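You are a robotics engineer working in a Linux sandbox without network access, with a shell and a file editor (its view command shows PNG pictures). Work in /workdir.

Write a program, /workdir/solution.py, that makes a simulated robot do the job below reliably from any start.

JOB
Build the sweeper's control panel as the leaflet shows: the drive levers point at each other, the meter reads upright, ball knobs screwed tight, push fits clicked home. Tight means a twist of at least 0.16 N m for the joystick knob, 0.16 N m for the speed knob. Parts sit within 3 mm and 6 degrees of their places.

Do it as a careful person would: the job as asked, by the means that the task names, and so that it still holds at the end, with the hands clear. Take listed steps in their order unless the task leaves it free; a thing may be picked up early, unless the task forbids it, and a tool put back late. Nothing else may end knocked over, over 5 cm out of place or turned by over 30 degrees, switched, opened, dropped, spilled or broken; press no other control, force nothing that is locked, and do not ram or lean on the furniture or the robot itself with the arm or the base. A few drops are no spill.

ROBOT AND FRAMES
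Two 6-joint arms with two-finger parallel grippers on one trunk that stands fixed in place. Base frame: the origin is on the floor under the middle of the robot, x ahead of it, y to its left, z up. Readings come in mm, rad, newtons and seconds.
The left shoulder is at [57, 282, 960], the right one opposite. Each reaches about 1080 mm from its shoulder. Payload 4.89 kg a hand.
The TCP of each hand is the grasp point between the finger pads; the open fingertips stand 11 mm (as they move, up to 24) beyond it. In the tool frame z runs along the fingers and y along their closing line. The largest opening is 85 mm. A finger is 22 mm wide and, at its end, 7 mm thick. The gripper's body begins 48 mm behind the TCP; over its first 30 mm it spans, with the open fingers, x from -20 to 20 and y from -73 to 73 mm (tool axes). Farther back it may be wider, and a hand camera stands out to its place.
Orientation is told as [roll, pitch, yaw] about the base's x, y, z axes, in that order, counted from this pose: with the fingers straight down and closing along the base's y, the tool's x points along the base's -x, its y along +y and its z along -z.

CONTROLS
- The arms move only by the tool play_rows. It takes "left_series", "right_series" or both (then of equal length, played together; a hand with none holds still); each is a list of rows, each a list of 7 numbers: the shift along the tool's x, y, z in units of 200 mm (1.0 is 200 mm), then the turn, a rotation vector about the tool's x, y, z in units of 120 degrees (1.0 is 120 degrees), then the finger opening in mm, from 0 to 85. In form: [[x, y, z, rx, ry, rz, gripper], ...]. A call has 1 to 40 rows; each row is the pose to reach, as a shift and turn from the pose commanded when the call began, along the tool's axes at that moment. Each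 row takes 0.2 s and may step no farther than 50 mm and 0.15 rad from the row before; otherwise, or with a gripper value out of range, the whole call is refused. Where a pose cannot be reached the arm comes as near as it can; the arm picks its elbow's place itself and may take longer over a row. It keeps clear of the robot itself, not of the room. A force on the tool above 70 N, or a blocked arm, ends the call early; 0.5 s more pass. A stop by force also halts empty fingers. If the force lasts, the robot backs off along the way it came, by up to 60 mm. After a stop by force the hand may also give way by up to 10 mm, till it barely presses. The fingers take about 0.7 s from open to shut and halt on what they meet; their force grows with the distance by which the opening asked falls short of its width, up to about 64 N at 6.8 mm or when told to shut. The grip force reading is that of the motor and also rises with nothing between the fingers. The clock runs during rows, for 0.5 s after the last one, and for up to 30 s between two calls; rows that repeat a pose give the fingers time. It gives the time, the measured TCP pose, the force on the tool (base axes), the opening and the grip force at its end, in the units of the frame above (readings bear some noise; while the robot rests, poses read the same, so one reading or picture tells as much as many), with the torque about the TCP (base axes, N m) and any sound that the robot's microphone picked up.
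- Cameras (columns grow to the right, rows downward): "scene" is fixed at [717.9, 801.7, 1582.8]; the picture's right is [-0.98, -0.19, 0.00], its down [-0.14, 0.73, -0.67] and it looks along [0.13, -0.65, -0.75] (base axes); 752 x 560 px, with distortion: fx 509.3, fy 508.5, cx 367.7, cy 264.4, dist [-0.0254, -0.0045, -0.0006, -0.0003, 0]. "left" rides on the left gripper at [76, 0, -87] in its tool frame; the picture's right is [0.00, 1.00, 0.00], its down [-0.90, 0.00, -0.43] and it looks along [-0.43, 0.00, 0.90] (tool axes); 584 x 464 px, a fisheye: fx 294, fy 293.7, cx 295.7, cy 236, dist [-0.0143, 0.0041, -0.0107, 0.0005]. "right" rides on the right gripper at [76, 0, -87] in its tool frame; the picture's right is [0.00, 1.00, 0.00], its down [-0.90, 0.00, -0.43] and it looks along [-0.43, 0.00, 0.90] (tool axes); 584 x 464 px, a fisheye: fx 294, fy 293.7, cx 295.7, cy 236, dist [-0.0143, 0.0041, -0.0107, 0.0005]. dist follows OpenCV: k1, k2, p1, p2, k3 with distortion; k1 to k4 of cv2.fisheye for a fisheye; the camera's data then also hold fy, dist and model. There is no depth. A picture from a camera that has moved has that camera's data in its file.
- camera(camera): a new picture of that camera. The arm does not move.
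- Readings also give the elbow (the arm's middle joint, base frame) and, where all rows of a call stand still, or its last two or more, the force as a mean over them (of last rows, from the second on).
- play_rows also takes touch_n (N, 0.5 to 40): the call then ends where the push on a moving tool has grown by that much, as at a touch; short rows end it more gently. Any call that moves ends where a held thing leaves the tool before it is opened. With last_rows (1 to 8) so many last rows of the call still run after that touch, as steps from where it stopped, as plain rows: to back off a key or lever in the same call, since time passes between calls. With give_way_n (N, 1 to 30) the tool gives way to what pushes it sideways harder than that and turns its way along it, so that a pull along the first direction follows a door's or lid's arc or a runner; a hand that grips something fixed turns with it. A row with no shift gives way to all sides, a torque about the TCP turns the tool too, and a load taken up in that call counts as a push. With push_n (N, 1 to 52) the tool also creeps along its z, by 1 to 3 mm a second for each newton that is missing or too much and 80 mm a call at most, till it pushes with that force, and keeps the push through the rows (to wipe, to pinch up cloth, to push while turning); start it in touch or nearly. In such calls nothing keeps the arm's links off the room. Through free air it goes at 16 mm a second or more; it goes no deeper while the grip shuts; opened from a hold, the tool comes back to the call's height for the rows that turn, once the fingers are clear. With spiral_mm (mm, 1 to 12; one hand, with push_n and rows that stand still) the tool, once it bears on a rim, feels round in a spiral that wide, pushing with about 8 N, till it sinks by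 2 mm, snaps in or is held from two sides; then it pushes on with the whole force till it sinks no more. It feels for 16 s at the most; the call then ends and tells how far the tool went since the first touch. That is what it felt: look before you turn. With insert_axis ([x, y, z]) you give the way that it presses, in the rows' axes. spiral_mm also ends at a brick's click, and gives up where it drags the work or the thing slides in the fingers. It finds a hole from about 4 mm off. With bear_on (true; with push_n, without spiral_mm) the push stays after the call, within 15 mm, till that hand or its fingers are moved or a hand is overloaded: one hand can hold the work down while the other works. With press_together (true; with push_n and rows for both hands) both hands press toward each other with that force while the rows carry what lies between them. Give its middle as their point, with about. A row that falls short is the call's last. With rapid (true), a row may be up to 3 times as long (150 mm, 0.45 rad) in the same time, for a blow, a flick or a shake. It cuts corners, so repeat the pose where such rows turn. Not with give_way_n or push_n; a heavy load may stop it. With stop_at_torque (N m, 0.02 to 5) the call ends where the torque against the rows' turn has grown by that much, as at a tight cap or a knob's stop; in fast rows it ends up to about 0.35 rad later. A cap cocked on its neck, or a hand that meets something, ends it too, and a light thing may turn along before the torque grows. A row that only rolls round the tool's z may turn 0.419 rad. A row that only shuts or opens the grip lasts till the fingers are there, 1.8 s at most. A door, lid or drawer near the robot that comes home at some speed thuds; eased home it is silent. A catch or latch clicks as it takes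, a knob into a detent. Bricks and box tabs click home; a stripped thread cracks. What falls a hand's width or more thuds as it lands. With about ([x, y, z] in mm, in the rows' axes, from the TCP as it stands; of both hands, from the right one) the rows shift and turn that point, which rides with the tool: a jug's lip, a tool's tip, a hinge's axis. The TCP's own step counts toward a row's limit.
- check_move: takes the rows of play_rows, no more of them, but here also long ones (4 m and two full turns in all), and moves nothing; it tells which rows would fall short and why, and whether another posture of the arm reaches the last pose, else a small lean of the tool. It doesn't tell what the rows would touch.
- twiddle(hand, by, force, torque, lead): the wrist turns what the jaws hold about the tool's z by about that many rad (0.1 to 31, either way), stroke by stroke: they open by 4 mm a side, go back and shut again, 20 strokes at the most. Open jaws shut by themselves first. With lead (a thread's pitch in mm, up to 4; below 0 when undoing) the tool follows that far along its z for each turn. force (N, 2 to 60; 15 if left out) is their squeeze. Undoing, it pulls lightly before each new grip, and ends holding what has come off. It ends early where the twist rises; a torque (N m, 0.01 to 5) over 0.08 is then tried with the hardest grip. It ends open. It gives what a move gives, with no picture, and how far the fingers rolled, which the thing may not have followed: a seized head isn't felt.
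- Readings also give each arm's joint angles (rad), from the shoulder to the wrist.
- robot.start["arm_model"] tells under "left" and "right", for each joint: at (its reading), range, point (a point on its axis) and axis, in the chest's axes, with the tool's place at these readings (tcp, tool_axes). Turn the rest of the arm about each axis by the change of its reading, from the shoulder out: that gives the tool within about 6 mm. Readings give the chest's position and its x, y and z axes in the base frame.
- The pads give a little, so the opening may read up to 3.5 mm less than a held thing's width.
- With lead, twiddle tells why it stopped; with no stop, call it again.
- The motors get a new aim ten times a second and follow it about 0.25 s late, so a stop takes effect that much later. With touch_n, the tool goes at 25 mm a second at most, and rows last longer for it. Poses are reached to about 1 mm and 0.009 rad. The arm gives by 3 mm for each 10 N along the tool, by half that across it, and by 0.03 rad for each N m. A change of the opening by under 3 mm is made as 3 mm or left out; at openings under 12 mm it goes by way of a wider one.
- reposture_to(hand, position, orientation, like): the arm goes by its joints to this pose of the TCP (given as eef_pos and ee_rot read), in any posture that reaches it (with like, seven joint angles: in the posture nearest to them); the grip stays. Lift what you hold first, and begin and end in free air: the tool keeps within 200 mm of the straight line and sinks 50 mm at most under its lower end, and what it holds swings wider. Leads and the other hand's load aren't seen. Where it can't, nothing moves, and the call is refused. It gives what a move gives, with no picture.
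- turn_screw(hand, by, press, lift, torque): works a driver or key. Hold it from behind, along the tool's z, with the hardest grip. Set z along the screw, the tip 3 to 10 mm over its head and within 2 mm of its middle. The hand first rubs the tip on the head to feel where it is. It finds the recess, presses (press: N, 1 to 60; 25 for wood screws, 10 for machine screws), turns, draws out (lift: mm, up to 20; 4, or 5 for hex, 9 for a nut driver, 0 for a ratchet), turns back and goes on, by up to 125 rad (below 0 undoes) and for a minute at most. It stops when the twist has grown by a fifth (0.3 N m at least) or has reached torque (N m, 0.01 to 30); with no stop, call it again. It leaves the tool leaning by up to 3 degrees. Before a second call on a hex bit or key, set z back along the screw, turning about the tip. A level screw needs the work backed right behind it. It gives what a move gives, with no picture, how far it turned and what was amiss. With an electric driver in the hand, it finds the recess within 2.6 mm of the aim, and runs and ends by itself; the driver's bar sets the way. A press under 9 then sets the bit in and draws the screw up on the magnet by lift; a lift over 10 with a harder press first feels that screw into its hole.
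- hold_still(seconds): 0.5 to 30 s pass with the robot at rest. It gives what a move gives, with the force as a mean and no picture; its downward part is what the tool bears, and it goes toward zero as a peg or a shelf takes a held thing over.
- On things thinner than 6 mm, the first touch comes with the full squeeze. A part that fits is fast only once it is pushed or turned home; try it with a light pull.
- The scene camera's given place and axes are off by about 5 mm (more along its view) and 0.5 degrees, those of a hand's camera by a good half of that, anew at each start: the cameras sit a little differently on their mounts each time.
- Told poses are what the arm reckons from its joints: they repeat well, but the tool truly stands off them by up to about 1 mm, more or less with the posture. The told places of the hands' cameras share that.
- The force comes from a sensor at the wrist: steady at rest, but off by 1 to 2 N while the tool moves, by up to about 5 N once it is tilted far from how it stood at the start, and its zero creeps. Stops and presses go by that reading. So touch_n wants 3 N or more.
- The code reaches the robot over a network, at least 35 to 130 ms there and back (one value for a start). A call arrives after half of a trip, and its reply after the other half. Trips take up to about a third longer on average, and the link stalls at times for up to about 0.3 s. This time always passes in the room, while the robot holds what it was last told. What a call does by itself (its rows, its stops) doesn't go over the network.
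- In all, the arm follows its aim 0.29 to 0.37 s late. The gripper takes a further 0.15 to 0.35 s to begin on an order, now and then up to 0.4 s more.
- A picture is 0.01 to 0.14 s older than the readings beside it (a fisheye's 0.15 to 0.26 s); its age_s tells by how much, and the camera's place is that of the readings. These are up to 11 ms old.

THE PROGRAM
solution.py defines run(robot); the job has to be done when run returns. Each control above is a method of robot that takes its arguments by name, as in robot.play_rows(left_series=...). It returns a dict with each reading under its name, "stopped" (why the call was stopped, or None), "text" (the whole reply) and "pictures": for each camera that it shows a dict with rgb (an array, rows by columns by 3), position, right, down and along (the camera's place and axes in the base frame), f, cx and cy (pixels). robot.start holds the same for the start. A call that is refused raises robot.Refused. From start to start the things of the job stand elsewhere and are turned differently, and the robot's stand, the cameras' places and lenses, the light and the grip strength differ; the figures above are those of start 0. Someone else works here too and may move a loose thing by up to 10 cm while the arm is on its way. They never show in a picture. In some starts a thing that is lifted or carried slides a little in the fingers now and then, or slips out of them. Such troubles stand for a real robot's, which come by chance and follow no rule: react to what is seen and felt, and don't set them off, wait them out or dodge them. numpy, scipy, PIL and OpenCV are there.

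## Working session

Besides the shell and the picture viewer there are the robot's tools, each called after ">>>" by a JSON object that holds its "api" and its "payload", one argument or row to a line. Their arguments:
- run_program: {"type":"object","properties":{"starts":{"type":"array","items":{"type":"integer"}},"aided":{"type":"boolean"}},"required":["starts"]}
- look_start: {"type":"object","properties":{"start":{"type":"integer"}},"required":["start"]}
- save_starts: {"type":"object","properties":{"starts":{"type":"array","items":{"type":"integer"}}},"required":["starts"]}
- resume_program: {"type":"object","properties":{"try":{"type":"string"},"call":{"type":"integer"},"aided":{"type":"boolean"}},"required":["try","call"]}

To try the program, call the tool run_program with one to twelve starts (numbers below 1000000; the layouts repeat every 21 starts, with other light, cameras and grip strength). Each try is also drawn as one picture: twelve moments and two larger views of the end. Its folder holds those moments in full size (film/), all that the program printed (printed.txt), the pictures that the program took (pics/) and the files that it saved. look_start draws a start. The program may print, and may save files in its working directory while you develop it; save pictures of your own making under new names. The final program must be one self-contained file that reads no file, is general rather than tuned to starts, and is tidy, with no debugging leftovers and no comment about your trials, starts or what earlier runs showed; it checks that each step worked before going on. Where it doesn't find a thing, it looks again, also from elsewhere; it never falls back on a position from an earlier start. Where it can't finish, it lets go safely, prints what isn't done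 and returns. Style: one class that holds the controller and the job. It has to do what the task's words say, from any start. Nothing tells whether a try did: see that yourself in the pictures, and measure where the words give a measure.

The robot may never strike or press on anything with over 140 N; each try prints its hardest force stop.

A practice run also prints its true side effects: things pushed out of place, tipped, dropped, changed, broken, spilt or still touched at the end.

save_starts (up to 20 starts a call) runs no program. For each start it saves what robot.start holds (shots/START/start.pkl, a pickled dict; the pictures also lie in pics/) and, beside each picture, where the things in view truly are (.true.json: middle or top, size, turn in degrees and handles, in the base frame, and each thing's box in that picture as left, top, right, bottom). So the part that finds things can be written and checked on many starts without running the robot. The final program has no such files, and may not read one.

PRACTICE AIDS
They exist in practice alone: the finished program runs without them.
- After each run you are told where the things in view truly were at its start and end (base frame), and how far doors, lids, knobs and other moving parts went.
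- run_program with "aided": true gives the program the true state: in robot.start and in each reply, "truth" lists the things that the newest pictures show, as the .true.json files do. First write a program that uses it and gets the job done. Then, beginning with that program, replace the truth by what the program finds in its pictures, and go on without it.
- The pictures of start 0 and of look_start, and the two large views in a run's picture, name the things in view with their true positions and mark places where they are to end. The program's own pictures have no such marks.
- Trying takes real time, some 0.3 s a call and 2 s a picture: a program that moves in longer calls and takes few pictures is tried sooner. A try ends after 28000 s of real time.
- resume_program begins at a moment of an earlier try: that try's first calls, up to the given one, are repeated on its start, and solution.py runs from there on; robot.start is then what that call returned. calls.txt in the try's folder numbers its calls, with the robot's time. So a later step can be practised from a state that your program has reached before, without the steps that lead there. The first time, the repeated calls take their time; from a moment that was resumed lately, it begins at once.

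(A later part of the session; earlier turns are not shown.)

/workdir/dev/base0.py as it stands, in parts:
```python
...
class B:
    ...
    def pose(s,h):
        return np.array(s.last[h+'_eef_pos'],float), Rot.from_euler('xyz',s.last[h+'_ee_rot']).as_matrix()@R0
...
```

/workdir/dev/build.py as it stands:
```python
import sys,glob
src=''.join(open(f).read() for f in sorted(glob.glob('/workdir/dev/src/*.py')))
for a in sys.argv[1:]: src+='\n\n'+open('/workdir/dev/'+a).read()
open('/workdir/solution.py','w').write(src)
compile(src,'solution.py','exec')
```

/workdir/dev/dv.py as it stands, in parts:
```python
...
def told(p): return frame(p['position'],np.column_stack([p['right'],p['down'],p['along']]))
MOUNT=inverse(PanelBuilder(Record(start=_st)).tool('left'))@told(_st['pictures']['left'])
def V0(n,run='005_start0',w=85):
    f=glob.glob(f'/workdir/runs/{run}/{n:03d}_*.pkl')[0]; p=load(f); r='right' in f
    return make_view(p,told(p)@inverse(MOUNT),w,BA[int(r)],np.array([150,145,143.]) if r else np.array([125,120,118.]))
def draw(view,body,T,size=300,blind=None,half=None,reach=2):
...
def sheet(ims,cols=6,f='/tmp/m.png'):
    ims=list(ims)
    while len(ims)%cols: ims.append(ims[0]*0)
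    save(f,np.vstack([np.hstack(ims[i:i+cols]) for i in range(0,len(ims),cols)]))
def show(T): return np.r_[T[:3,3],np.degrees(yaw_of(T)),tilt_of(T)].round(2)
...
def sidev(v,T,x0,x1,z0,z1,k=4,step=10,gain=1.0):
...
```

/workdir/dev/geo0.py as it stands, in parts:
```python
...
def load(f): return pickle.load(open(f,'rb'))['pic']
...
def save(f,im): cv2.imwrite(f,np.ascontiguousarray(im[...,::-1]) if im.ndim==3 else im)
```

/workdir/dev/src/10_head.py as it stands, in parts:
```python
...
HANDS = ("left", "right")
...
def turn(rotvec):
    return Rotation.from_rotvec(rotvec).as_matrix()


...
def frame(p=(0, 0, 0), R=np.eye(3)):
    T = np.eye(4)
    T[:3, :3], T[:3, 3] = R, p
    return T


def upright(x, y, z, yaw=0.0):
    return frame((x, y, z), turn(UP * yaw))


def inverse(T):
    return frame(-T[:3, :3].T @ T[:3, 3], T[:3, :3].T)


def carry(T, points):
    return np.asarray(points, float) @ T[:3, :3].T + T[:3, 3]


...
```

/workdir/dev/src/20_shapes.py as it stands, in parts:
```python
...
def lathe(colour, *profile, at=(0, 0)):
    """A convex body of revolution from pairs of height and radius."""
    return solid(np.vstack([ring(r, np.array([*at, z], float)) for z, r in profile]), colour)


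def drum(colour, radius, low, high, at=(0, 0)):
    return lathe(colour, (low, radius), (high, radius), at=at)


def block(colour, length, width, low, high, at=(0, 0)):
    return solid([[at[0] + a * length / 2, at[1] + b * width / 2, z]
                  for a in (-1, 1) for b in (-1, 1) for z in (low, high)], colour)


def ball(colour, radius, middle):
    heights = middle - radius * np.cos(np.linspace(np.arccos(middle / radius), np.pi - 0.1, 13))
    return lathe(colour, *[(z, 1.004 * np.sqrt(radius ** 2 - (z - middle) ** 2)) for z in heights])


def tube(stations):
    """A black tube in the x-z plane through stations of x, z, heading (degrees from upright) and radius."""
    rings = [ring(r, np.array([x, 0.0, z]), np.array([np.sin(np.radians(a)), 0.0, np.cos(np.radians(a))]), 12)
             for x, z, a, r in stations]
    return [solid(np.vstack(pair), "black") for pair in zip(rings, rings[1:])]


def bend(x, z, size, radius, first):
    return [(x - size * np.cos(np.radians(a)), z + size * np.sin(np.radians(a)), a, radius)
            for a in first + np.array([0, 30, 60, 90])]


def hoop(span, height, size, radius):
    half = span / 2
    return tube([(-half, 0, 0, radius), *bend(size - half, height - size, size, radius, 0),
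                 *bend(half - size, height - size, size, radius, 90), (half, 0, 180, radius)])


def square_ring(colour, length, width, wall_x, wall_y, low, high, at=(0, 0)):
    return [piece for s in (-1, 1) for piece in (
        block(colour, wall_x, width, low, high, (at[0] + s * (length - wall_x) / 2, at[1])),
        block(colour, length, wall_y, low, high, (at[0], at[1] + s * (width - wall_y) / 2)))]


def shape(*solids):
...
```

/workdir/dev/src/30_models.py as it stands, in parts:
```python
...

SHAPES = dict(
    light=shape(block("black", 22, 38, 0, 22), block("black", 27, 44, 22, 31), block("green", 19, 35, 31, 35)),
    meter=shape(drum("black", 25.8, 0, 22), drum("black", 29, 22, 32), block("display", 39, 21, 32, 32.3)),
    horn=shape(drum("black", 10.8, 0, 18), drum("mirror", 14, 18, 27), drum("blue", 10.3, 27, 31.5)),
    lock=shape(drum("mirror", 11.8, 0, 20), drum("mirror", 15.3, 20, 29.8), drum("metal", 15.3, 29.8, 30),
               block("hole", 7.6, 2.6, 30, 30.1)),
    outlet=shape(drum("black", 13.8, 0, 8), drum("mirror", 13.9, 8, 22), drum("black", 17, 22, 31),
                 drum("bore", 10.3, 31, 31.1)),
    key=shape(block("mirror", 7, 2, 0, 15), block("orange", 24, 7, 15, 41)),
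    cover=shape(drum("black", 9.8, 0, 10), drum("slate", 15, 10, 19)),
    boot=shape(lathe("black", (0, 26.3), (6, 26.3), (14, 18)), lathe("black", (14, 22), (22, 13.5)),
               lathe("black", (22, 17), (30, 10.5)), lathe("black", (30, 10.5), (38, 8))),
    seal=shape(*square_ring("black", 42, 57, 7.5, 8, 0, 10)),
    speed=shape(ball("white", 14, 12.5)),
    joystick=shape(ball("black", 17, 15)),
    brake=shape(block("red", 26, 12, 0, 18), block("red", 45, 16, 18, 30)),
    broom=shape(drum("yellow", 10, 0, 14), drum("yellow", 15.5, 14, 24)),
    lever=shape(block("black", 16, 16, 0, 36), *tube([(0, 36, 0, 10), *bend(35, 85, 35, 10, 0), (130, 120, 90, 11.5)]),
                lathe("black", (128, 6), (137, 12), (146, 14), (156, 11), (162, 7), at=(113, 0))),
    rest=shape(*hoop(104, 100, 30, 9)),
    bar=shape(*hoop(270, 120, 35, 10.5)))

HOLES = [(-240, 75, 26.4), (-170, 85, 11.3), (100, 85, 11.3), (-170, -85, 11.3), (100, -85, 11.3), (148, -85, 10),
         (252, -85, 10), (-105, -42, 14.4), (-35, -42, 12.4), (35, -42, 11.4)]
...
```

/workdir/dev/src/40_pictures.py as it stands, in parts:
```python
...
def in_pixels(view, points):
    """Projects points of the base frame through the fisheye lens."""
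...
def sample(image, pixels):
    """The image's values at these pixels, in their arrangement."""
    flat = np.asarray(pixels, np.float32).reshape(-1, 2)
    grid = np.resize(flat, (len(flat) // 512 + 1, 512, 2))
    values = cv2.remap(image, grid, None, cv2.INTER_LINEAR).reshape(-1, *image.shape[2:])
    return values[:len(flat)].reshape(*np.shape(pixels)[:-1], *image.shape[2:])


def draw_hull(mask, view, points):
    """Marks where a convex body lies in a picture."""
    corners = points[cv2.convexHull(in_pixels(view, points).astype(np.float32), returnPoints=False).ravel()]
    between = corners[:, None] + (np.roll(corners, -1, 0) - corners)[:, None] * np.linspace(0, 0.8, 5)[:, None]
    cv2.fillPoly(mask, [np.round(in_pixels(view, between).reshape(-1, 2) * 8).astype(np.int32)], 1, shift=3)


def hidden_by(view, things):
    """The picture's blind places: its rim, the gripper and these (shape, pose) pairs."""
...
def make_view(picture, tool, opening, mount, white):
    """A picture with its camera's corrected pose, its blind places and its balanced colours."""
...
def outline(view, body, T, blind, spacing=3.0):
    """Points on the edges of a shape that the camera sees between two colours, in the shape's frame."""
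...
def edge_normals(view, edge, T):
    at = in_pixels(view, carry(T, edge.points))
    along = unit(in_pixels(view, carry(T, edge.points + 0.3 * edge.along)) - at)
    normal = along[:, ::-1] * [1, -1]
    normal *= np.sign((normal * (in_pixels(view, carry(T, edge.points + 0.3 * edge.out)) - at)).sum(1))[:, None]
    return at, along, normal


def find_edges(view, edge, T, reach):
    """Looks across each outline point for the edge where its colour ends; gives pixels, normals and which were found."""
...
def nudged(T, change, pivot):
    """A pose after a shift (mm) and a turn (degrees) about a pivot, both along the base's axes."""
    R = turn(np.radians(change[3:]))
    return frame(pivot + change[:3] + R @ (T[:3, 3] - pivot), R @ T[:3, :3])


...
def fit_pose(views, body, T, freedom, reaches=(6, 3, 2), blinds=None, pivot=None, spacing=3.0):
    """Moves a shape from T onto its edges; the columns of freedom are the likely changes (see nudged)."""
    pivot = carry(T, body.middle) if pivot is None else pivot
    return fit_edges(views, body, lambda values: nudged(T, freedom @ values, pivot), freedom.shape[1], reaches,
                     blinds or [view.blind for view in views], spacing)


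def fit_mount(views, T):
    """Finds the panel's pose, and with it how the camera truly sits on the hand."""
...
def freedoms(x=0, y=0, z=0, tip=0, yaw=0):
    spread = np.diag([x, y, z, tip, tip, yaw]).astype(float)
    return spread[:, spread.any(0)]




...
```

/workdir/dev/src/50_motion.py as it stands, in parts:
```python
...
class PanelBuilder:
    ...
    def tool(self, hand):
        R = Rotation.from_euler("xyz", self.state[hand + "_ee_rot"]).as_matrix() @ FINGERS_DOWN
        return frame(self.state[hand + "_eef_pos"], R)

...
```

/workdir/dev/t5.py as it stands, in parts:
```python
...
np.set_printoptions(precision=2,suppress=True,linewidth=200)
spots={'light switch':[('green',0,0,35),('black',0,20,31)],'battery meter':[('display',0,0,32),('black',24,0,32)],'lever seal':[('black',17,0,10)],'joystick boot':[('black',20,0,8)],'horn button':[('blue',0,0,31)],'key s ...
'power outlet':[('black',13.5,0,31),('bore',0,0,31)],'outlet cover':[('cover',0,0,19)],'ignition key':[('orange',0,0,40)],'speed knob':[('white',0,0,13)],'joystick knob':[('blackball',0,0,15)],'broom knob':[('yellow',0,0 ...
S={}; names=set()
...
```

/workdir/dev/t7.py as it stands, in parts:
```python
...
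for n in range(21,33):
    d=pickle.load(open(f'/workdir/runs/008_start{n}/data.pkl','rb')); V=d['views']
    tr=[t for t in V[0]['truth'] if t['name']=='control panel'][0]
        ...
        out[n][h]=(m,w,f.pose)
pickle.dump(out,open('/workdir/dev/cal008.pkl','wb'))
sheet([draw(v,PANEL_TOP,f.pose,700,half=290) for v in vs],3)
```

View /tmp/m.png

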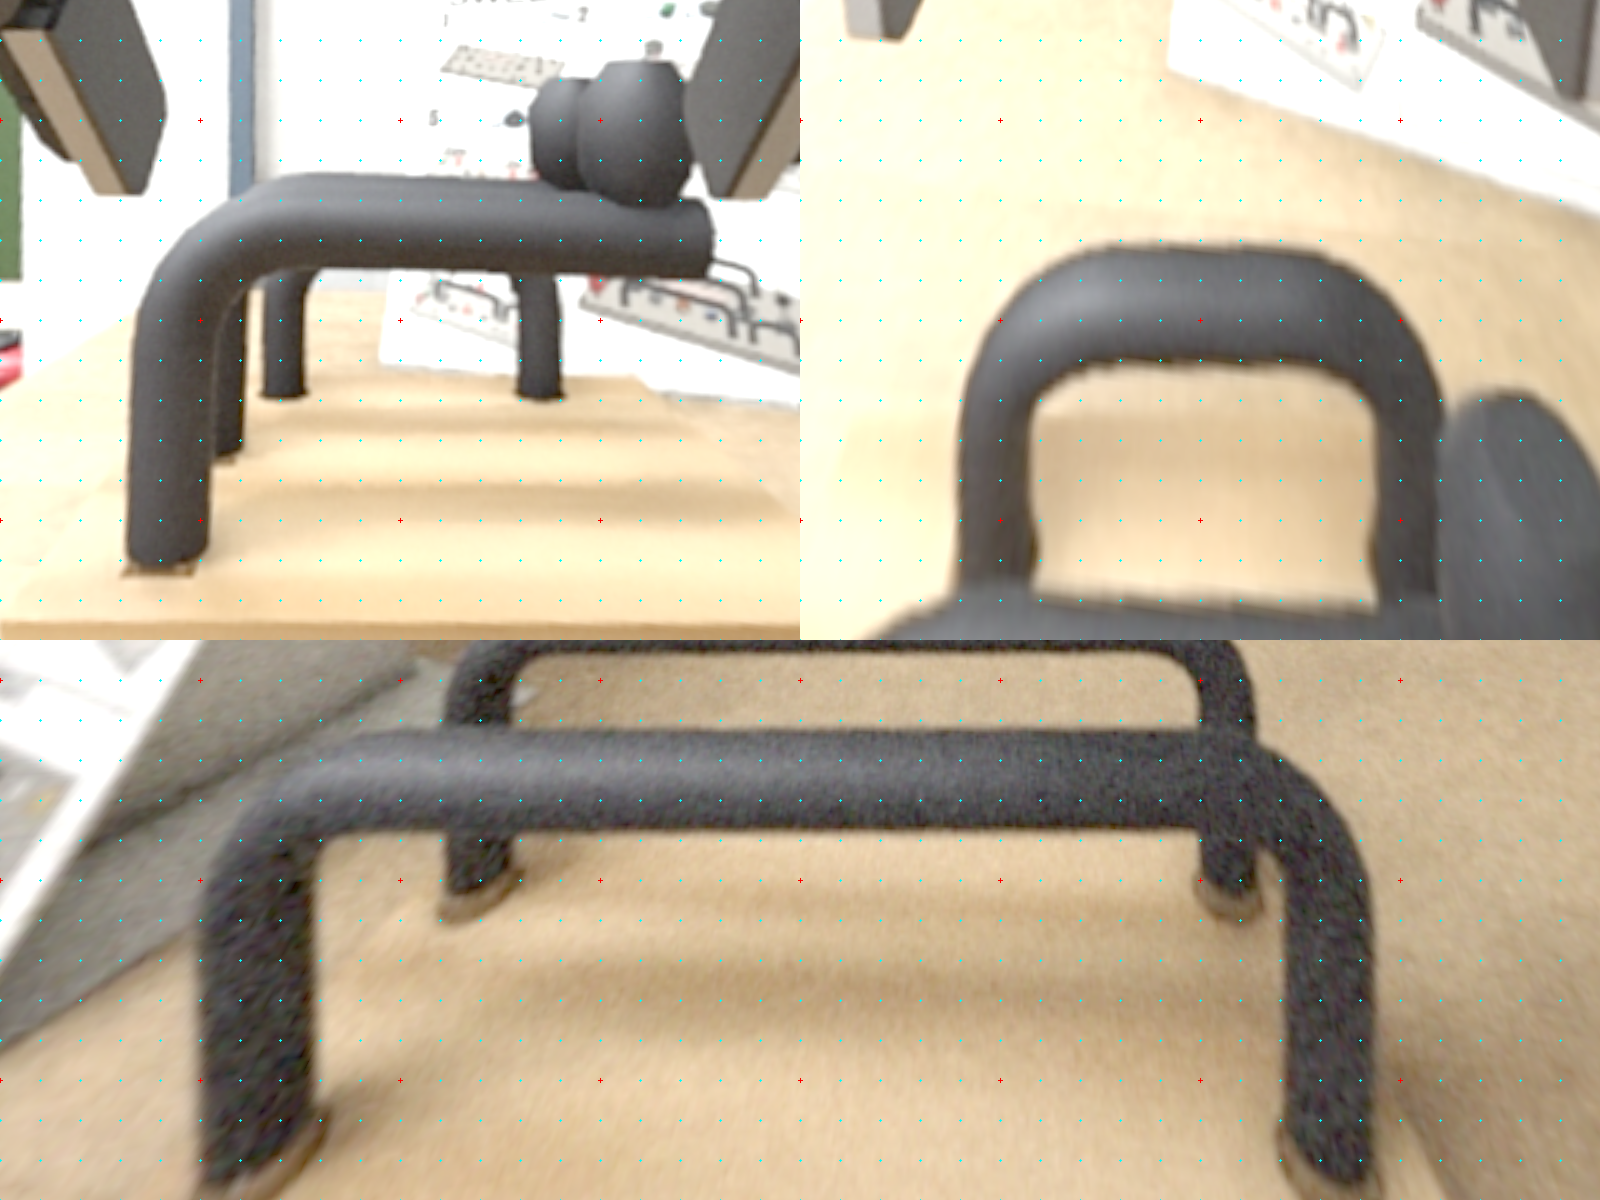

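```bash
cd /workdir/dev; cat >> dv.py <<'E'

_D={}
def D8(n):
    if n not in _D:
        d=pickle.load(open(f'/workdir/runs/008_start{n}/data.pkl','rb')); c=pickle.load(open('/workdir/dev/cal008.pkl','rb'))[n]
        vs=[make_view(v['pic'],v['tool'],85,c[v['hand']][0],c[v['hand']][1]) for v in d['views']]
        tr={}
        for v in d['views']:
            for t in v['truth']: tr[(t['name'],round(t['centre'][0]/8),round(t['centre'][1]/8))]=t
        T=[]
        for t in tr.values():
            if not any(o['name']==t['name'] and np.hypot(*np.subtract(o['centre'],t['centre'])[:2])<10 for o in T): T.append(t)
        _D[n]=Record(views=vs,truth=T,panel={h:c[h][2] for h in HANDS},start=d['start'])
    return _D[n]
NAMES={'light switch':'light','battery meter':'meter','horn button':'horn','key switch':'lock','power outlet':'outlet','ignition key':'key','outlet cover':'cover','joystick boot':'boot','lever seal':'seal','speed knob':'speed','joystick knob':'joystick','brake handle':'brake','broom knob':'broom','drive lever':'lever','hand rest':'rest','grab bar':'bar'}
def true_pose(t):
    k=NAMES.get(t['name']); T=upright(*t['centre'][:2],t['foot_top_z'][0],np.radians(t['yaw']))
    if k=='lever': T=T@frame((-60,0,0.3),turn([0,np.radians(2),0]))
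    return k,T
def refine_shape(make,p0,obs,iters=5,names=None,sig=3.0):
    """obs: list of [views,T,freedom,blinds]"""
    p=np.array(p0,float)
    for it in range(iters):
        body=make(*p); alts=[make(*(p+d)) for d in np.eye(len(p))*0.3]
        H=np.eye(len(p))/sig**2; g=(p-np.array(p0))/sig**2; sup=[]
        for o in obs:
            vs,T,fr,bl=o
            f=fit_pose(vs,body,T,fr,(4,2) if it else (8,4,2),bl); o[1]=T=f.pose; sup.append(f.support)
            if f.support<0.3: continue
            Js,Jp,E=[],[],[]
            for v,b in zip(vs,bl or [v.blind for v in vs]):
                e=outline(v,body,T,b,1.5)
                if len(e.points)<5: continue
                tg,nm,ok=find_edges(v,e,T,3); at=in_pixels(v,carry(T,e.points))
                err=((at-tg)*nm).sum(1); J=np.zeros((len(at),len(p)))
                for j,a in enumerate(alts):
                    e2=outline(v,a,T,b,0.5)
                    if len(e2.points)==0: continue
                    a2,_,n2=edge_normals(v,e2,T); dd=np.linalg.norm(at[:,None]-a2[None],axis=2)+3*(1-nm@n2.T)+9*(e.colour[:,None]!=e2.colour[None]); i=dd.argmin(1)
                    ok&=dd.min(1)<1.8; J[:,j]=((a2[i]-at)*n2[i]).sum(1)/0.3
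                piv=carry(T,body.middle)
                Q=np.column_stack([((in_pixels(v,carry(nudged(T,c*0.01,piv),e.points))-at)*nm).sum(1)*100 for c in fr.T])
                Js.append(J[ok]);Jp.append(Q[ok]);E.append(err[ok])
            if not Js: continue
            J,Q,E=np.vstack(Js),np.vstack(Jp),np.concatenate(E); w=0.2/(1+(E/1.2)**2)**2
            A=np.linalg.inv(Q.T@(Q*w[:,None])+np.eye(Q.shape[1])); B=J.T@(Q*w[:,None])
            H+=J.T@(J*w[:,None])-B@A@B.T; g+=J.T@(w*E)-B@A@(Q.T@(w*E))
        p=p-np.clip(np.linalg.solve(H,g),-3,3)
    print('  support',np.round(np.percentile(sup,[10,50]),2),len(sup),'p',p.round(1).tolist(),'sd',np.sqrt(np.diag(np.linalg.inv(H))).round(1).tolist(),flush=True)
    return p
E
cat > t9.py <<'E'
from dv import *
import sys
def lever(h,size,r,r2,L,kx,k0,k1,kr):
    m=(k0+k1)/2; q=(k1-k0)/2
    return shape(block("black",16,16,0,36),*tube([(0,36,0,r),*bend(size,h-size,size,r,0),(L,h,90,r2)]),lathe("black",(k0,.5*kr),(m-q/2,.88*kr),(m,kr),(m+q/2,.88*kr),(k1,.5*kr),at=(kx,0)))
M=dict(
 lever=(lever,[123,35,10,10,133,115,132,167,14.5],(3,4,5),(13,14,15)),
 rest=(lambda s,h,b,r:shape(*hoop(s,h,b,r)),[104,99,30,9],(3,4),(15,)),
 bar=(lambda s,h,b,r:shape(*hoop(s,h,b,r)),[270,119,35,10],(6,9),(30,)),
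 light=(lambda a,b,h,c,d,h2:shape(block("black",22,38,0,22),block("black",a,b,22,h),block("green",c,d,h,h2)),[27,44,31,19,35,35],(4,5),(9,10,11)),
 meter=(lambda r,h,a,b:shape(drum("black",25.8,0,22),drum("black",r,22,h),block("display",a,b,h,h+.3)),[29,32,39,21],(4,5),(10,11,12)),
 seal=(lambda a,b,c,d,h:shape(*square_ring("black",a,b,c,d,0,h)),[42,57,7,7.5,10],(4,5),(8,9,13)),
 horn=(lambda r0,h0,r,h,h1:shape(drum("black",r0,0,h0),drum("mirror",14,h0,h1),drum("blue",r,h1,h)),[10.8,18,10.4,31.5,27],(10,11,12),(21,22,28)),
 lock=(lambda r,h:shape(drum("mirror",11.8,0,20),drum("mirror",r,20,h-.2),drum("metal",r,h-.2,h),block("hole",7.6,2.6,h,h+.1)),[15.3,30],(10,11,12),(21,22,28)),
 outlet=(lambda r,h0,h,b:shape(drum("black",13.8,0,8),drum("mirror",13.9,8,h0),drum("black",r,h0,h),drum("bore",b,h,h+.1)),[17,22,31,10.2],(10,11,12),(24,21,27)),
 key=(lambda a,b,l,h:shape(block("mirror",7,2,0,l),block("orange",a,b,l,h)),[23,6.5,15,41],(10,11,12),(21,22,29)),
 cover=(lambda r0,h0,r,h:shape(drum("black",r0,0,h0),drum("slate",r,h0,h)),[9.8,10,15.3,19.5],(10,11,12),(24,27,29)),
 speed=(lambda r,m:shape(ball("white",r,m)),[14.5,12.5],(10,11,12),(24,25,26)),
 joystick=(lambda r,m:shape(ball("black",r,m)),[17,15],(10,11,12),(24,25,26)),
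 broom=(lambda r0,h0,r,h:shape(drum("yellow",r0,0,h0),drum("yellow",r,h0,h)),[10,14,15.5,24],(10,11,12),(23,25,26)),
 brake=(lambda a,b,h0,c,d,h:shape(block("red",a,b,0,h0),block("red",c,d,h0,h)),[26,13,19,45,16,32],(),(24,25,26)),
)
P0=dict(light=(652,336,750,-116),meter=(647,424,750,-88),seal=(763,425,750,-114),horn=(646,-353,750,-73),lock=(647,-415,750,-86),outlet=(815,-365,750,0),key=(678,-514,754,-70),cover=(799,-433,750,0),speed=(882,-435,750,0),joystick=(875,-375,750,0),brake=(975,-420,750,-60),broom=(878,-521,750,0),rest=(998,469,756,-85),bar=(1046,-191,756,-86),lever=(872,529,752.3,-85))
ims=[]
for k in sys.argv[1:] or M:
    make,p,idx,i0=M[k]; obs=[]
    fr=freedoms(3,3,0,3 if k in('key','lever') else 0.5 if k in('rest','bar') else 0,3)
    def rack(T): return [(shape(block('wood',400,100,-10,790-T[2,3]-3)),T)]
    def bl(vs,T,others):
        out=[]
        for v in vs:
            b=hidden_by(v,[(SHAPES[kk],TT) for kk,TT in others if np.linalg.norm(TT[:2,3]-v.pose[:2,3])<np.linalg.norm(T[:2,3]-v.pose[:2,3]) or kk in('lever','rest','bar')])
            if k in('lever','rest','bar'):
                for x in {'lever':(0,),'rest':(-52,52),'bar':(-135,135)}[k]: draw_hull(b,v,carry(T,drum('black',14,-3,40,(x,0)).points))
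            out.append(b)
        return out
    for n in range(22,30):
        d=D8(n); all_=[true_pose(t) for t in d.truth if t['name'] in NAMES]
        for kk,T in all_:
            if kk==k and idx:
                vs=[d.views[i] for i in idx]; obs.append([vs,T,fr,bl(vs,T,[o for o in all_ if o[1] is not T])])
    T=upright(*P0[k][:3],np.radians(P0[k][3])); vs=[V0(n) for n in i0]
    if k=='lever': T=T@frame(R=turn([0,np.radians(2),0]))
    if k=='brake': T=fit_pose(vs,make(*p),T,freedoms(10,10,0,0,10),(14,8,4,2)).pose
    obs.append([vs,T,fr,bl(vs,T,[])]); print(k,flush=True)
    p=refine_shape(make,p,obs,4)
    o=obs[-1]; ims+=[draw(v,make(*p),o[1],blind=b,size=280) for v,b in list(zip(o[0],o[3]))[-2:]]
sheet(ims)
E
time python t9.py
```

```text
lever
  support [0.85 0.88] 17 p [122.4, 31.8, 10.3, 10.3, 130.1, 114.4, 134.9, 166.4, 14.8] sd [0.1, 0.3, 0.0, 0.1, 0.2, 0.2, 0.5, 0.3, 0.1]
rest
  support [0.85 0.89] 9 p [103.9, 99.7, 30.5, 9.2] sd [0.3, 0.3, 0.4, 0.0]
bar
  support [0.88 0.91] 17 p [269.6, 118.7, 31.6, 10.3] sd [0.4, 0.2, 0.2, 0.0]
light
  support [0.77 0.81] 9 p [26.2, 43.9, 31.2, 18.8, 34.4, 35.3] sd [0.1, 0.2, 0.3, 0.1, 0.2, 0.2]
meter
  support [0.83 0.9 ] 9 p [29.1, 33.4, 38.6, 22.2] sd [0.1, 0.1, 0.2, 0.1]
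seal
  support [0.82 0.93] 17 p [41.9, 57.7, 7.3, 9.3, 10.7] sd [0.1, 0.1, 0.1, 0.1, 0.2]
horn
  support [0.7  0.76] 9 p [10.6, 17.9, 10.4, 30.9, 27.1] sd [0.2, 3.0, 0.1, 0.3, 0.5]
lock
  support [0.75 0.8 ] 9 p [15.6, 31.0] sd [0.1, 0.2]
outlet
  support [0.64 0.79] 9 p [17.3, 22.2, 29.9, 10.7] sd [0.1, 0.3, 0.2, 0.1]
key
  support [0.71 0.87] 9 p [21.7, 6.5, 14.8, 40.8] sd [0.3, 0.2, 0.4, 0.3]
cover
  support [0.68 0.77] 9 p [9.2, 8.9, 15.0, 18.8] sd [0.5, 0.4, 0.1, 0.3]
speed
  support [0.85 0.86] 2 p [14.8, 12.5] sd [0.1, 0.3]
joystick
  support [0.68 0.78] 2 p [16.7, 15.2] sd [0.1, 0.3]
broom
  support [0.85 0.85] 1 p [10.1, 14.4, 15.8, 23.4] sd [0.2, 0.6, 0.1, 0.3]
brake
  support [0.75 0.75] 1 p [25.0, 16.6, 20.1, 43.4, 14.5, 33.3] sd [0.6, 0.9, 1.0, 0.4, 0.6, 0.4]
real	1m7.064s
user	1m39.129s
sys	0m1.588s
```

```bash
cd /workdir/dev; python - <<'E'
s=open('src/30_models.py').read()
a=s.index('SHAPES = dict('); b=s.index('HOLES = ')
s=s[:a]+'''SHAPES = dict(
    light=shape(block("black", 22, 38, 0, 22), block("black", 26.2, 44, 22, 31.2), block("green", 18.8, 34.4, 31.2, 35.3)),
    meter=shape(drum("black", 25.8, 0, 22), drum("black", 29.1, 22, 33.2), block("display", 38.6, 22.2, 33.2, 33.5)),
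    horn=shape(drum("black", 10.7, 0, 18), drum("mirror", 14, 18, 27), drum("blue", 10.4, 27, 31.2)),
    lock=shape(drum("mirror", 11.8, 0, 20), drum("mirror", 15.5, 20, 30.8), drum("metal", 15.5, 30.8, 31),
               block("hole", 7.6, 2.6, 31, 31.1)),
    outlet=shape(drum("black", 13.8, 0, 8), drum("mirror", 13.9, 8, 22), drum("black", 17.2, 22, 30),
                 drum("bore", 10.6, 30, 30.1)),
    key=shape(block("mirror", 7, 2, 0, 15), block("orange", 22, 6.5, 15, 41)),
    cover=shape(drum("black", 9.5, 0, 9), drum("slate", 15, 9, 19)),
    boot=shape(lathe("black", (0, 26.3), (6, 26.3), (14, 18)), lathe("black", (14, 22), (22, 13.5)),
               lathe("black", (22, 17), (30, 10.5)), lathe("black", (30, 10.5), (38, 8))),
    seal=shape(*square_ring("black", 41.8, 57.6, 7.3, 9.3, 0, 10.5)),
    speed=shape(ball("white", 14.7, 12.5)),
    joystick=shape(ball("black", 16.8, 15.2)),
    brake=shape(block("red", 25, 14.5, 0, 20), block("red", 43.5, 14.5, 20, 33.3)),
    broom=shape(drum("yellow", 10, 0, 14), drum("yellow", 15.7, 14, 23.5)),
    lever=shape(block("black", 16, 16, 0, 36), *tube([(0, 36, 0, 10.2), *bend(32, 90.4, 32, 10.2, 0), (130, 122.4, 90, 10.2)]),
                lathe("black", (134, 7.4), (143, 13), (150.5, 14.7), (158.5, 13), (166.4, 7.4), at=(114.4, 0))),
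    rest=shape(*hoop(104, 99.7, 30.5, 9.2)),
    bar=shape(*hoop(270, 118.7, 31.6, 10.2)))

'''+s[b:]
open('src/30_models.py','w').write(s)
E
python build.py; cat > t10.py <<'E'
from dv import *
for n in list(range(1,8))+list(range(16,21)):
    v=V0(n); print(n,v.tool[:3,3],v.tool[:3,2])
import glob
for f in sorted(glob.glob('/workdir/runs/006_start0/*.pkl')):
    p=load(f); T=told(p)@inverse(MOUNT); print(f[-14:],T[:3,3],T[:3,2],T[:3,0])
E
python t10.py
```

```text
1 [850.33 249.97 920.35] [-0. -0. -1.]
2 [930.27 250.3  899.91] [ 0.34 -0.   -0.94]
3 [850.71 121.22 920.11] [ 0.  0. -1.]
4 [930.13 120.15 899.42] [ 0.34  0.   -0.94]
5 [850.02  -1.23 919.66] [ 0.01 -0.   -1.  ]
6 [929.82  -0.18 899.7 ] [ 0.34 -0.   -0.94]
7 [ 850.27  200.04 1049.84] [ 0.  0. -1.]
16 [ 850.11 -427.71  999.81] [-0. -0. -1.]
17 [ 850.1  -197.55  949.89] [ 0. -0. -1.]
18 [ 929.52 -198.33  930.34] [ 0.34 -0.   -0.94]
19 [849.88 -97.87 920.69] [-0. -0. -1.]
20 [ 700.24 -198.1   930.85] [ 0.77 -0.   -0.64]
0/001_left.pkl [849.7  249.57 900.  ] [ 0. -0. -1.] [-1.  0.  0.]
0/002_left.pkl [850.   120.09 900.4 ] [ 0. -0. -1.] [-1. -0.  0.]
0/003_left.pkl [850.31  -0.22 930.2 ] [ 0. -0. -1.] [-1.  0. -0.]
0/004_left.pkl [831.12  99.53 900.21] [-0. -0. -1.] [-0.5   0.87  0.  ]
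0/005_left.pkl [801.6   49.24 929.86] [ 0.  0. -1.] [0.35 0.94 0.  ]
0/006_left.pkl [829.18 249.26 900.55] [ 0. -0. -1.] [-0.5  -0.86  0.  ]
0/007_left.pkl [779.66 198.66 900.34] [ 0.  0. -1.] [ 0.64 -0.77  0.  ]
0/008_left.pkl [780.16 149.56 899.84] [ 0.58 -0.   -0.82] [-0.82  0.   -0.58]
0/009_left.pkl [800.03 199.91 900.44] [-0.    0.42 -0.91] [-1. -0.  0.]
0/010_left.pkl [799.89 149.74 929.44] [-0.   -0.43 -0.91] [-1.  0. -0.]
0/011_left.pkl [ 850.4   200.18 1000.46] [-0. -0. -1.] [-1. -0.  0.]
/012_right.pkl [ 849.67 -248.08  930.14] [ 0. -0. -1.] [-1.  0. -0.]
/013_right.pkl [ 850.05 -117.69  930.13] [ 0. -0. -1.] [-1.  0. -0.]
/014_right.pkl [829.65   1.86 930.02] [ 0. -0. -1.] [-1.  0. -0.]
/015_right.pkl [828.73 -98.84 930.3 ] [ 0.  0. -1.] [-0.5  -0.86 -0.  ]
/016_right.pkl [798.68 -49.71 930.5 ] [-0. -0. -1.] [ 0.34 -0.94  0.  ]
/017_right.pkl [ 830.75 -248.08  930.29] [ 0.  0. -1.] [-0.5   0.87  0.  ]
/018_right.pkl [ 781.31 -199.84  929.85] [ 0.  0. -1.] [0.64 0.77 0.  ]
/019_right.pkl [ 780.51 -147.75  930.15] [ 0.57  0.   -0.82] [-0.82  0.   -0.57]
/020_right.pkl [ 799.91 -148.09  930.57] [ 0.01  0.42 -0.91] [-1.    0.   -0.01]
/021_right.pkl [ 800.7  -197.67  929.59] [-0.   -0.42 -0.91] [-1.  0. -0.]
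0/022_left.pkl [ 450.22  419.57 1080.31] [-0.17 -0.   -0.98] [-0.98 -0.    0.17]
0/023_left.pkl [ 450.22  419.57 1080.31] [-0.17 -0.   -0.98] [-0.98 -0.    0.17]
0/024_left.pkl [ 450.22  419.57 1080.31] [-0.17 -0.   -0.98] [-0.98 -0.    0.17]
0/025_left.pkl [ 450.22  419.57 1080.29] [-0.17 -0.   -0.98] [-0.98 -0.    0.17]
0/026_left.pkl [ 450.22  419.57 1080.29] [-0.17 -0.   -0.98] [-0.98 -0.    0.17]
0/027_left.pkl [ 450.22  419.57 1080.31] [-0.17 -0.   -0.98] [-0.98 -0.    0.17]
0/028_left.pkl [ 450.22  419.57 1080.29] [-0.17 -0.   -0.98] [-0.98 -0.    0.17]
```

```bash
cd /workdir/dev; cat > t10.py <<'E'
from dv import *
P=upright(834.2,5.8,790,np.radians(-86.8)); C={}
for h,ns in (('left',range(1,12)),('right',range(12,22))):
    vs=[V0(n,'006_start0') for n in ns]
    f,m=fit_mount(vs,P); print(show(f.pose),m,f.support); C[h]=(vs,f.pose)
pickle.dump(C,open('/tmp/C.pkl','wb'))
def top(v,T,c,z,half=30,k=5):
    u,w=np.meshgrid(np.arange(-half,half,1/k),np.arange(half,-half,-1/k))
    im=np.ascontiguousarray((255*np.clip(sample(v.rgb,in_pixels(v,carry(T,np.stack([u+c[0],w+c[1],0*u+z],-1))))*.6,0,1)**.8).astype(np.uint8))
    for a in range(-half,half,10):
        for b in range(-half,half,10): cv2.drawMarker(im,((a+half)*k,(half-b)*k),(255,0,0) if a==b==0 else (0,255,255),0,3)
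    return im
L,PL=C['left']; R,PR=C['right']
ims=[top(L[i],PL,(-170,0),8) for i in (0,1,3,5,6,7)]+[top(R[i],PR,(100,0),8) for i in (0,1,3,5,6,7)]
sheet(ims)
def sv(v,P,c,z0,z1,k=5):
    eye=carry(inverse(P),v.pose[:3,3]); a=np.arctan2(c[1]-eye[1],c[0]-eye[0])-np.pi/2
    return sidev(v,P@upright(*c,0,a),-20,20,z0,z1,k,gain=.6)
a=np.hstack([sv(R[i],PR,(200,-10),-10,110) for i in (2,7,8,4)]+[sv(R[i],PR,c,-10,110) for i,c in ((7,(165,85)),(2,(165,85)),(7,(240,85)),(9,(240,85)))]+[sidev(L[7],PL@upright(-243,-88,0),-20,20,-10,110,5,gain=.6)])
im=cv2.imread('/tmp/m.png')[...,::-1]; save('/tmp/m.png',np.vstack([im,a]))
E
python t10.py
```

```text
[834.28   5.08 790.   -86.6    0.  ] [-0.08  0.41  0.97 -0.12 -0.25 -0.27] 0.9279841633201723
[834.72   6.83 790.   -86.49   0.  ] [-1.26  0.1   1.85  0.41  0.3  -0.23] 0.9141166947723626
```

View /tmp/m.png

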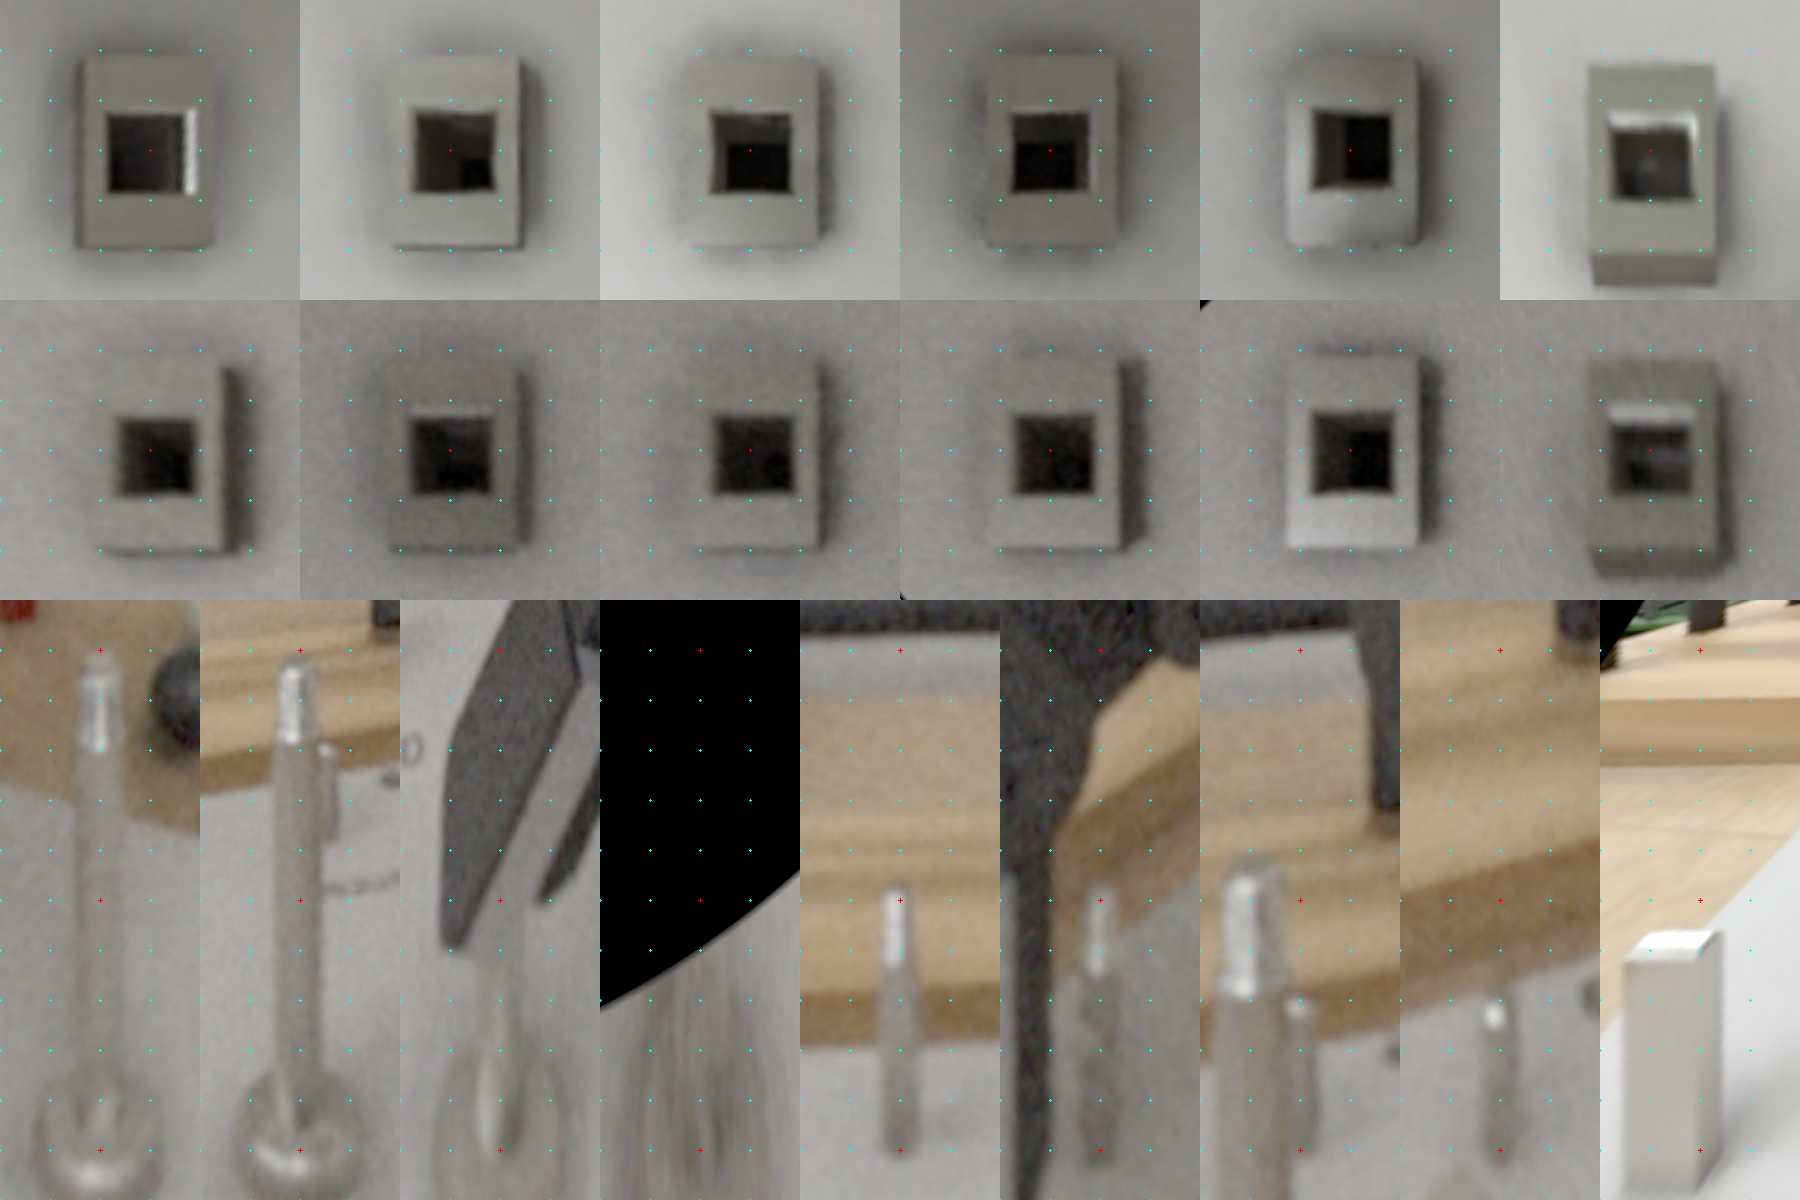

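```bash
cd /workdir/dev; cat >> dv.py <<'E'

def top(v,T,c,z,half=30,k=5,gain=.6,step=10):
    u,w=np.meshgrid(np.arange(-half,half,1/k),np.arange(half,-half,-1/k))
    im=np.ascontiguousarray((255*np.clip(sample(v.rgb,in_pixels(v,carry(T,np.stack([u+c[0],w+c[1],0*u+z],-1))))*gain,0,1)**.8).astype(np.uint8))
    for a in range(-half,half,step):
        for b in range(-half,half,step): cv2.drawMarker(im,(int((a+half)*k),int((half-b)*k)),(255,0,0) if a==b==0 else (0,255,255),0,3)
    return im
E
cat > t10.py <<'E'
from dv import *
C=pickle.load(open('/tmp/C.pkl','rb'))
L,PL=C['left']; R,PR=C['right']
k=6
ims=[top(L[i],PL,(-245,-85),40,20,k,step=5) for i in (0,1,3,5,6,7,8)]
ims+=[top(L[i],PL,(-245,-85),0,20,k,step=5) for i in (0,1,3,5,6,7,8)]
ims+=[top(R[i],PR,(240,85),28,20,k,step=5) for i in (0,1,3,5,6,7,9)]
ims+=[top(R[i],PR,(165,85),52,20,k,step=5) for i in (0,1,3,5,6,7,9)]
ims+=[top(R[i],PR,(200,-10),0,20,k,step=5) for i in (0,1,3,5,6,7,9)]
sheet(ims,7)
E
python t10.py
```

```text
(no output)
```

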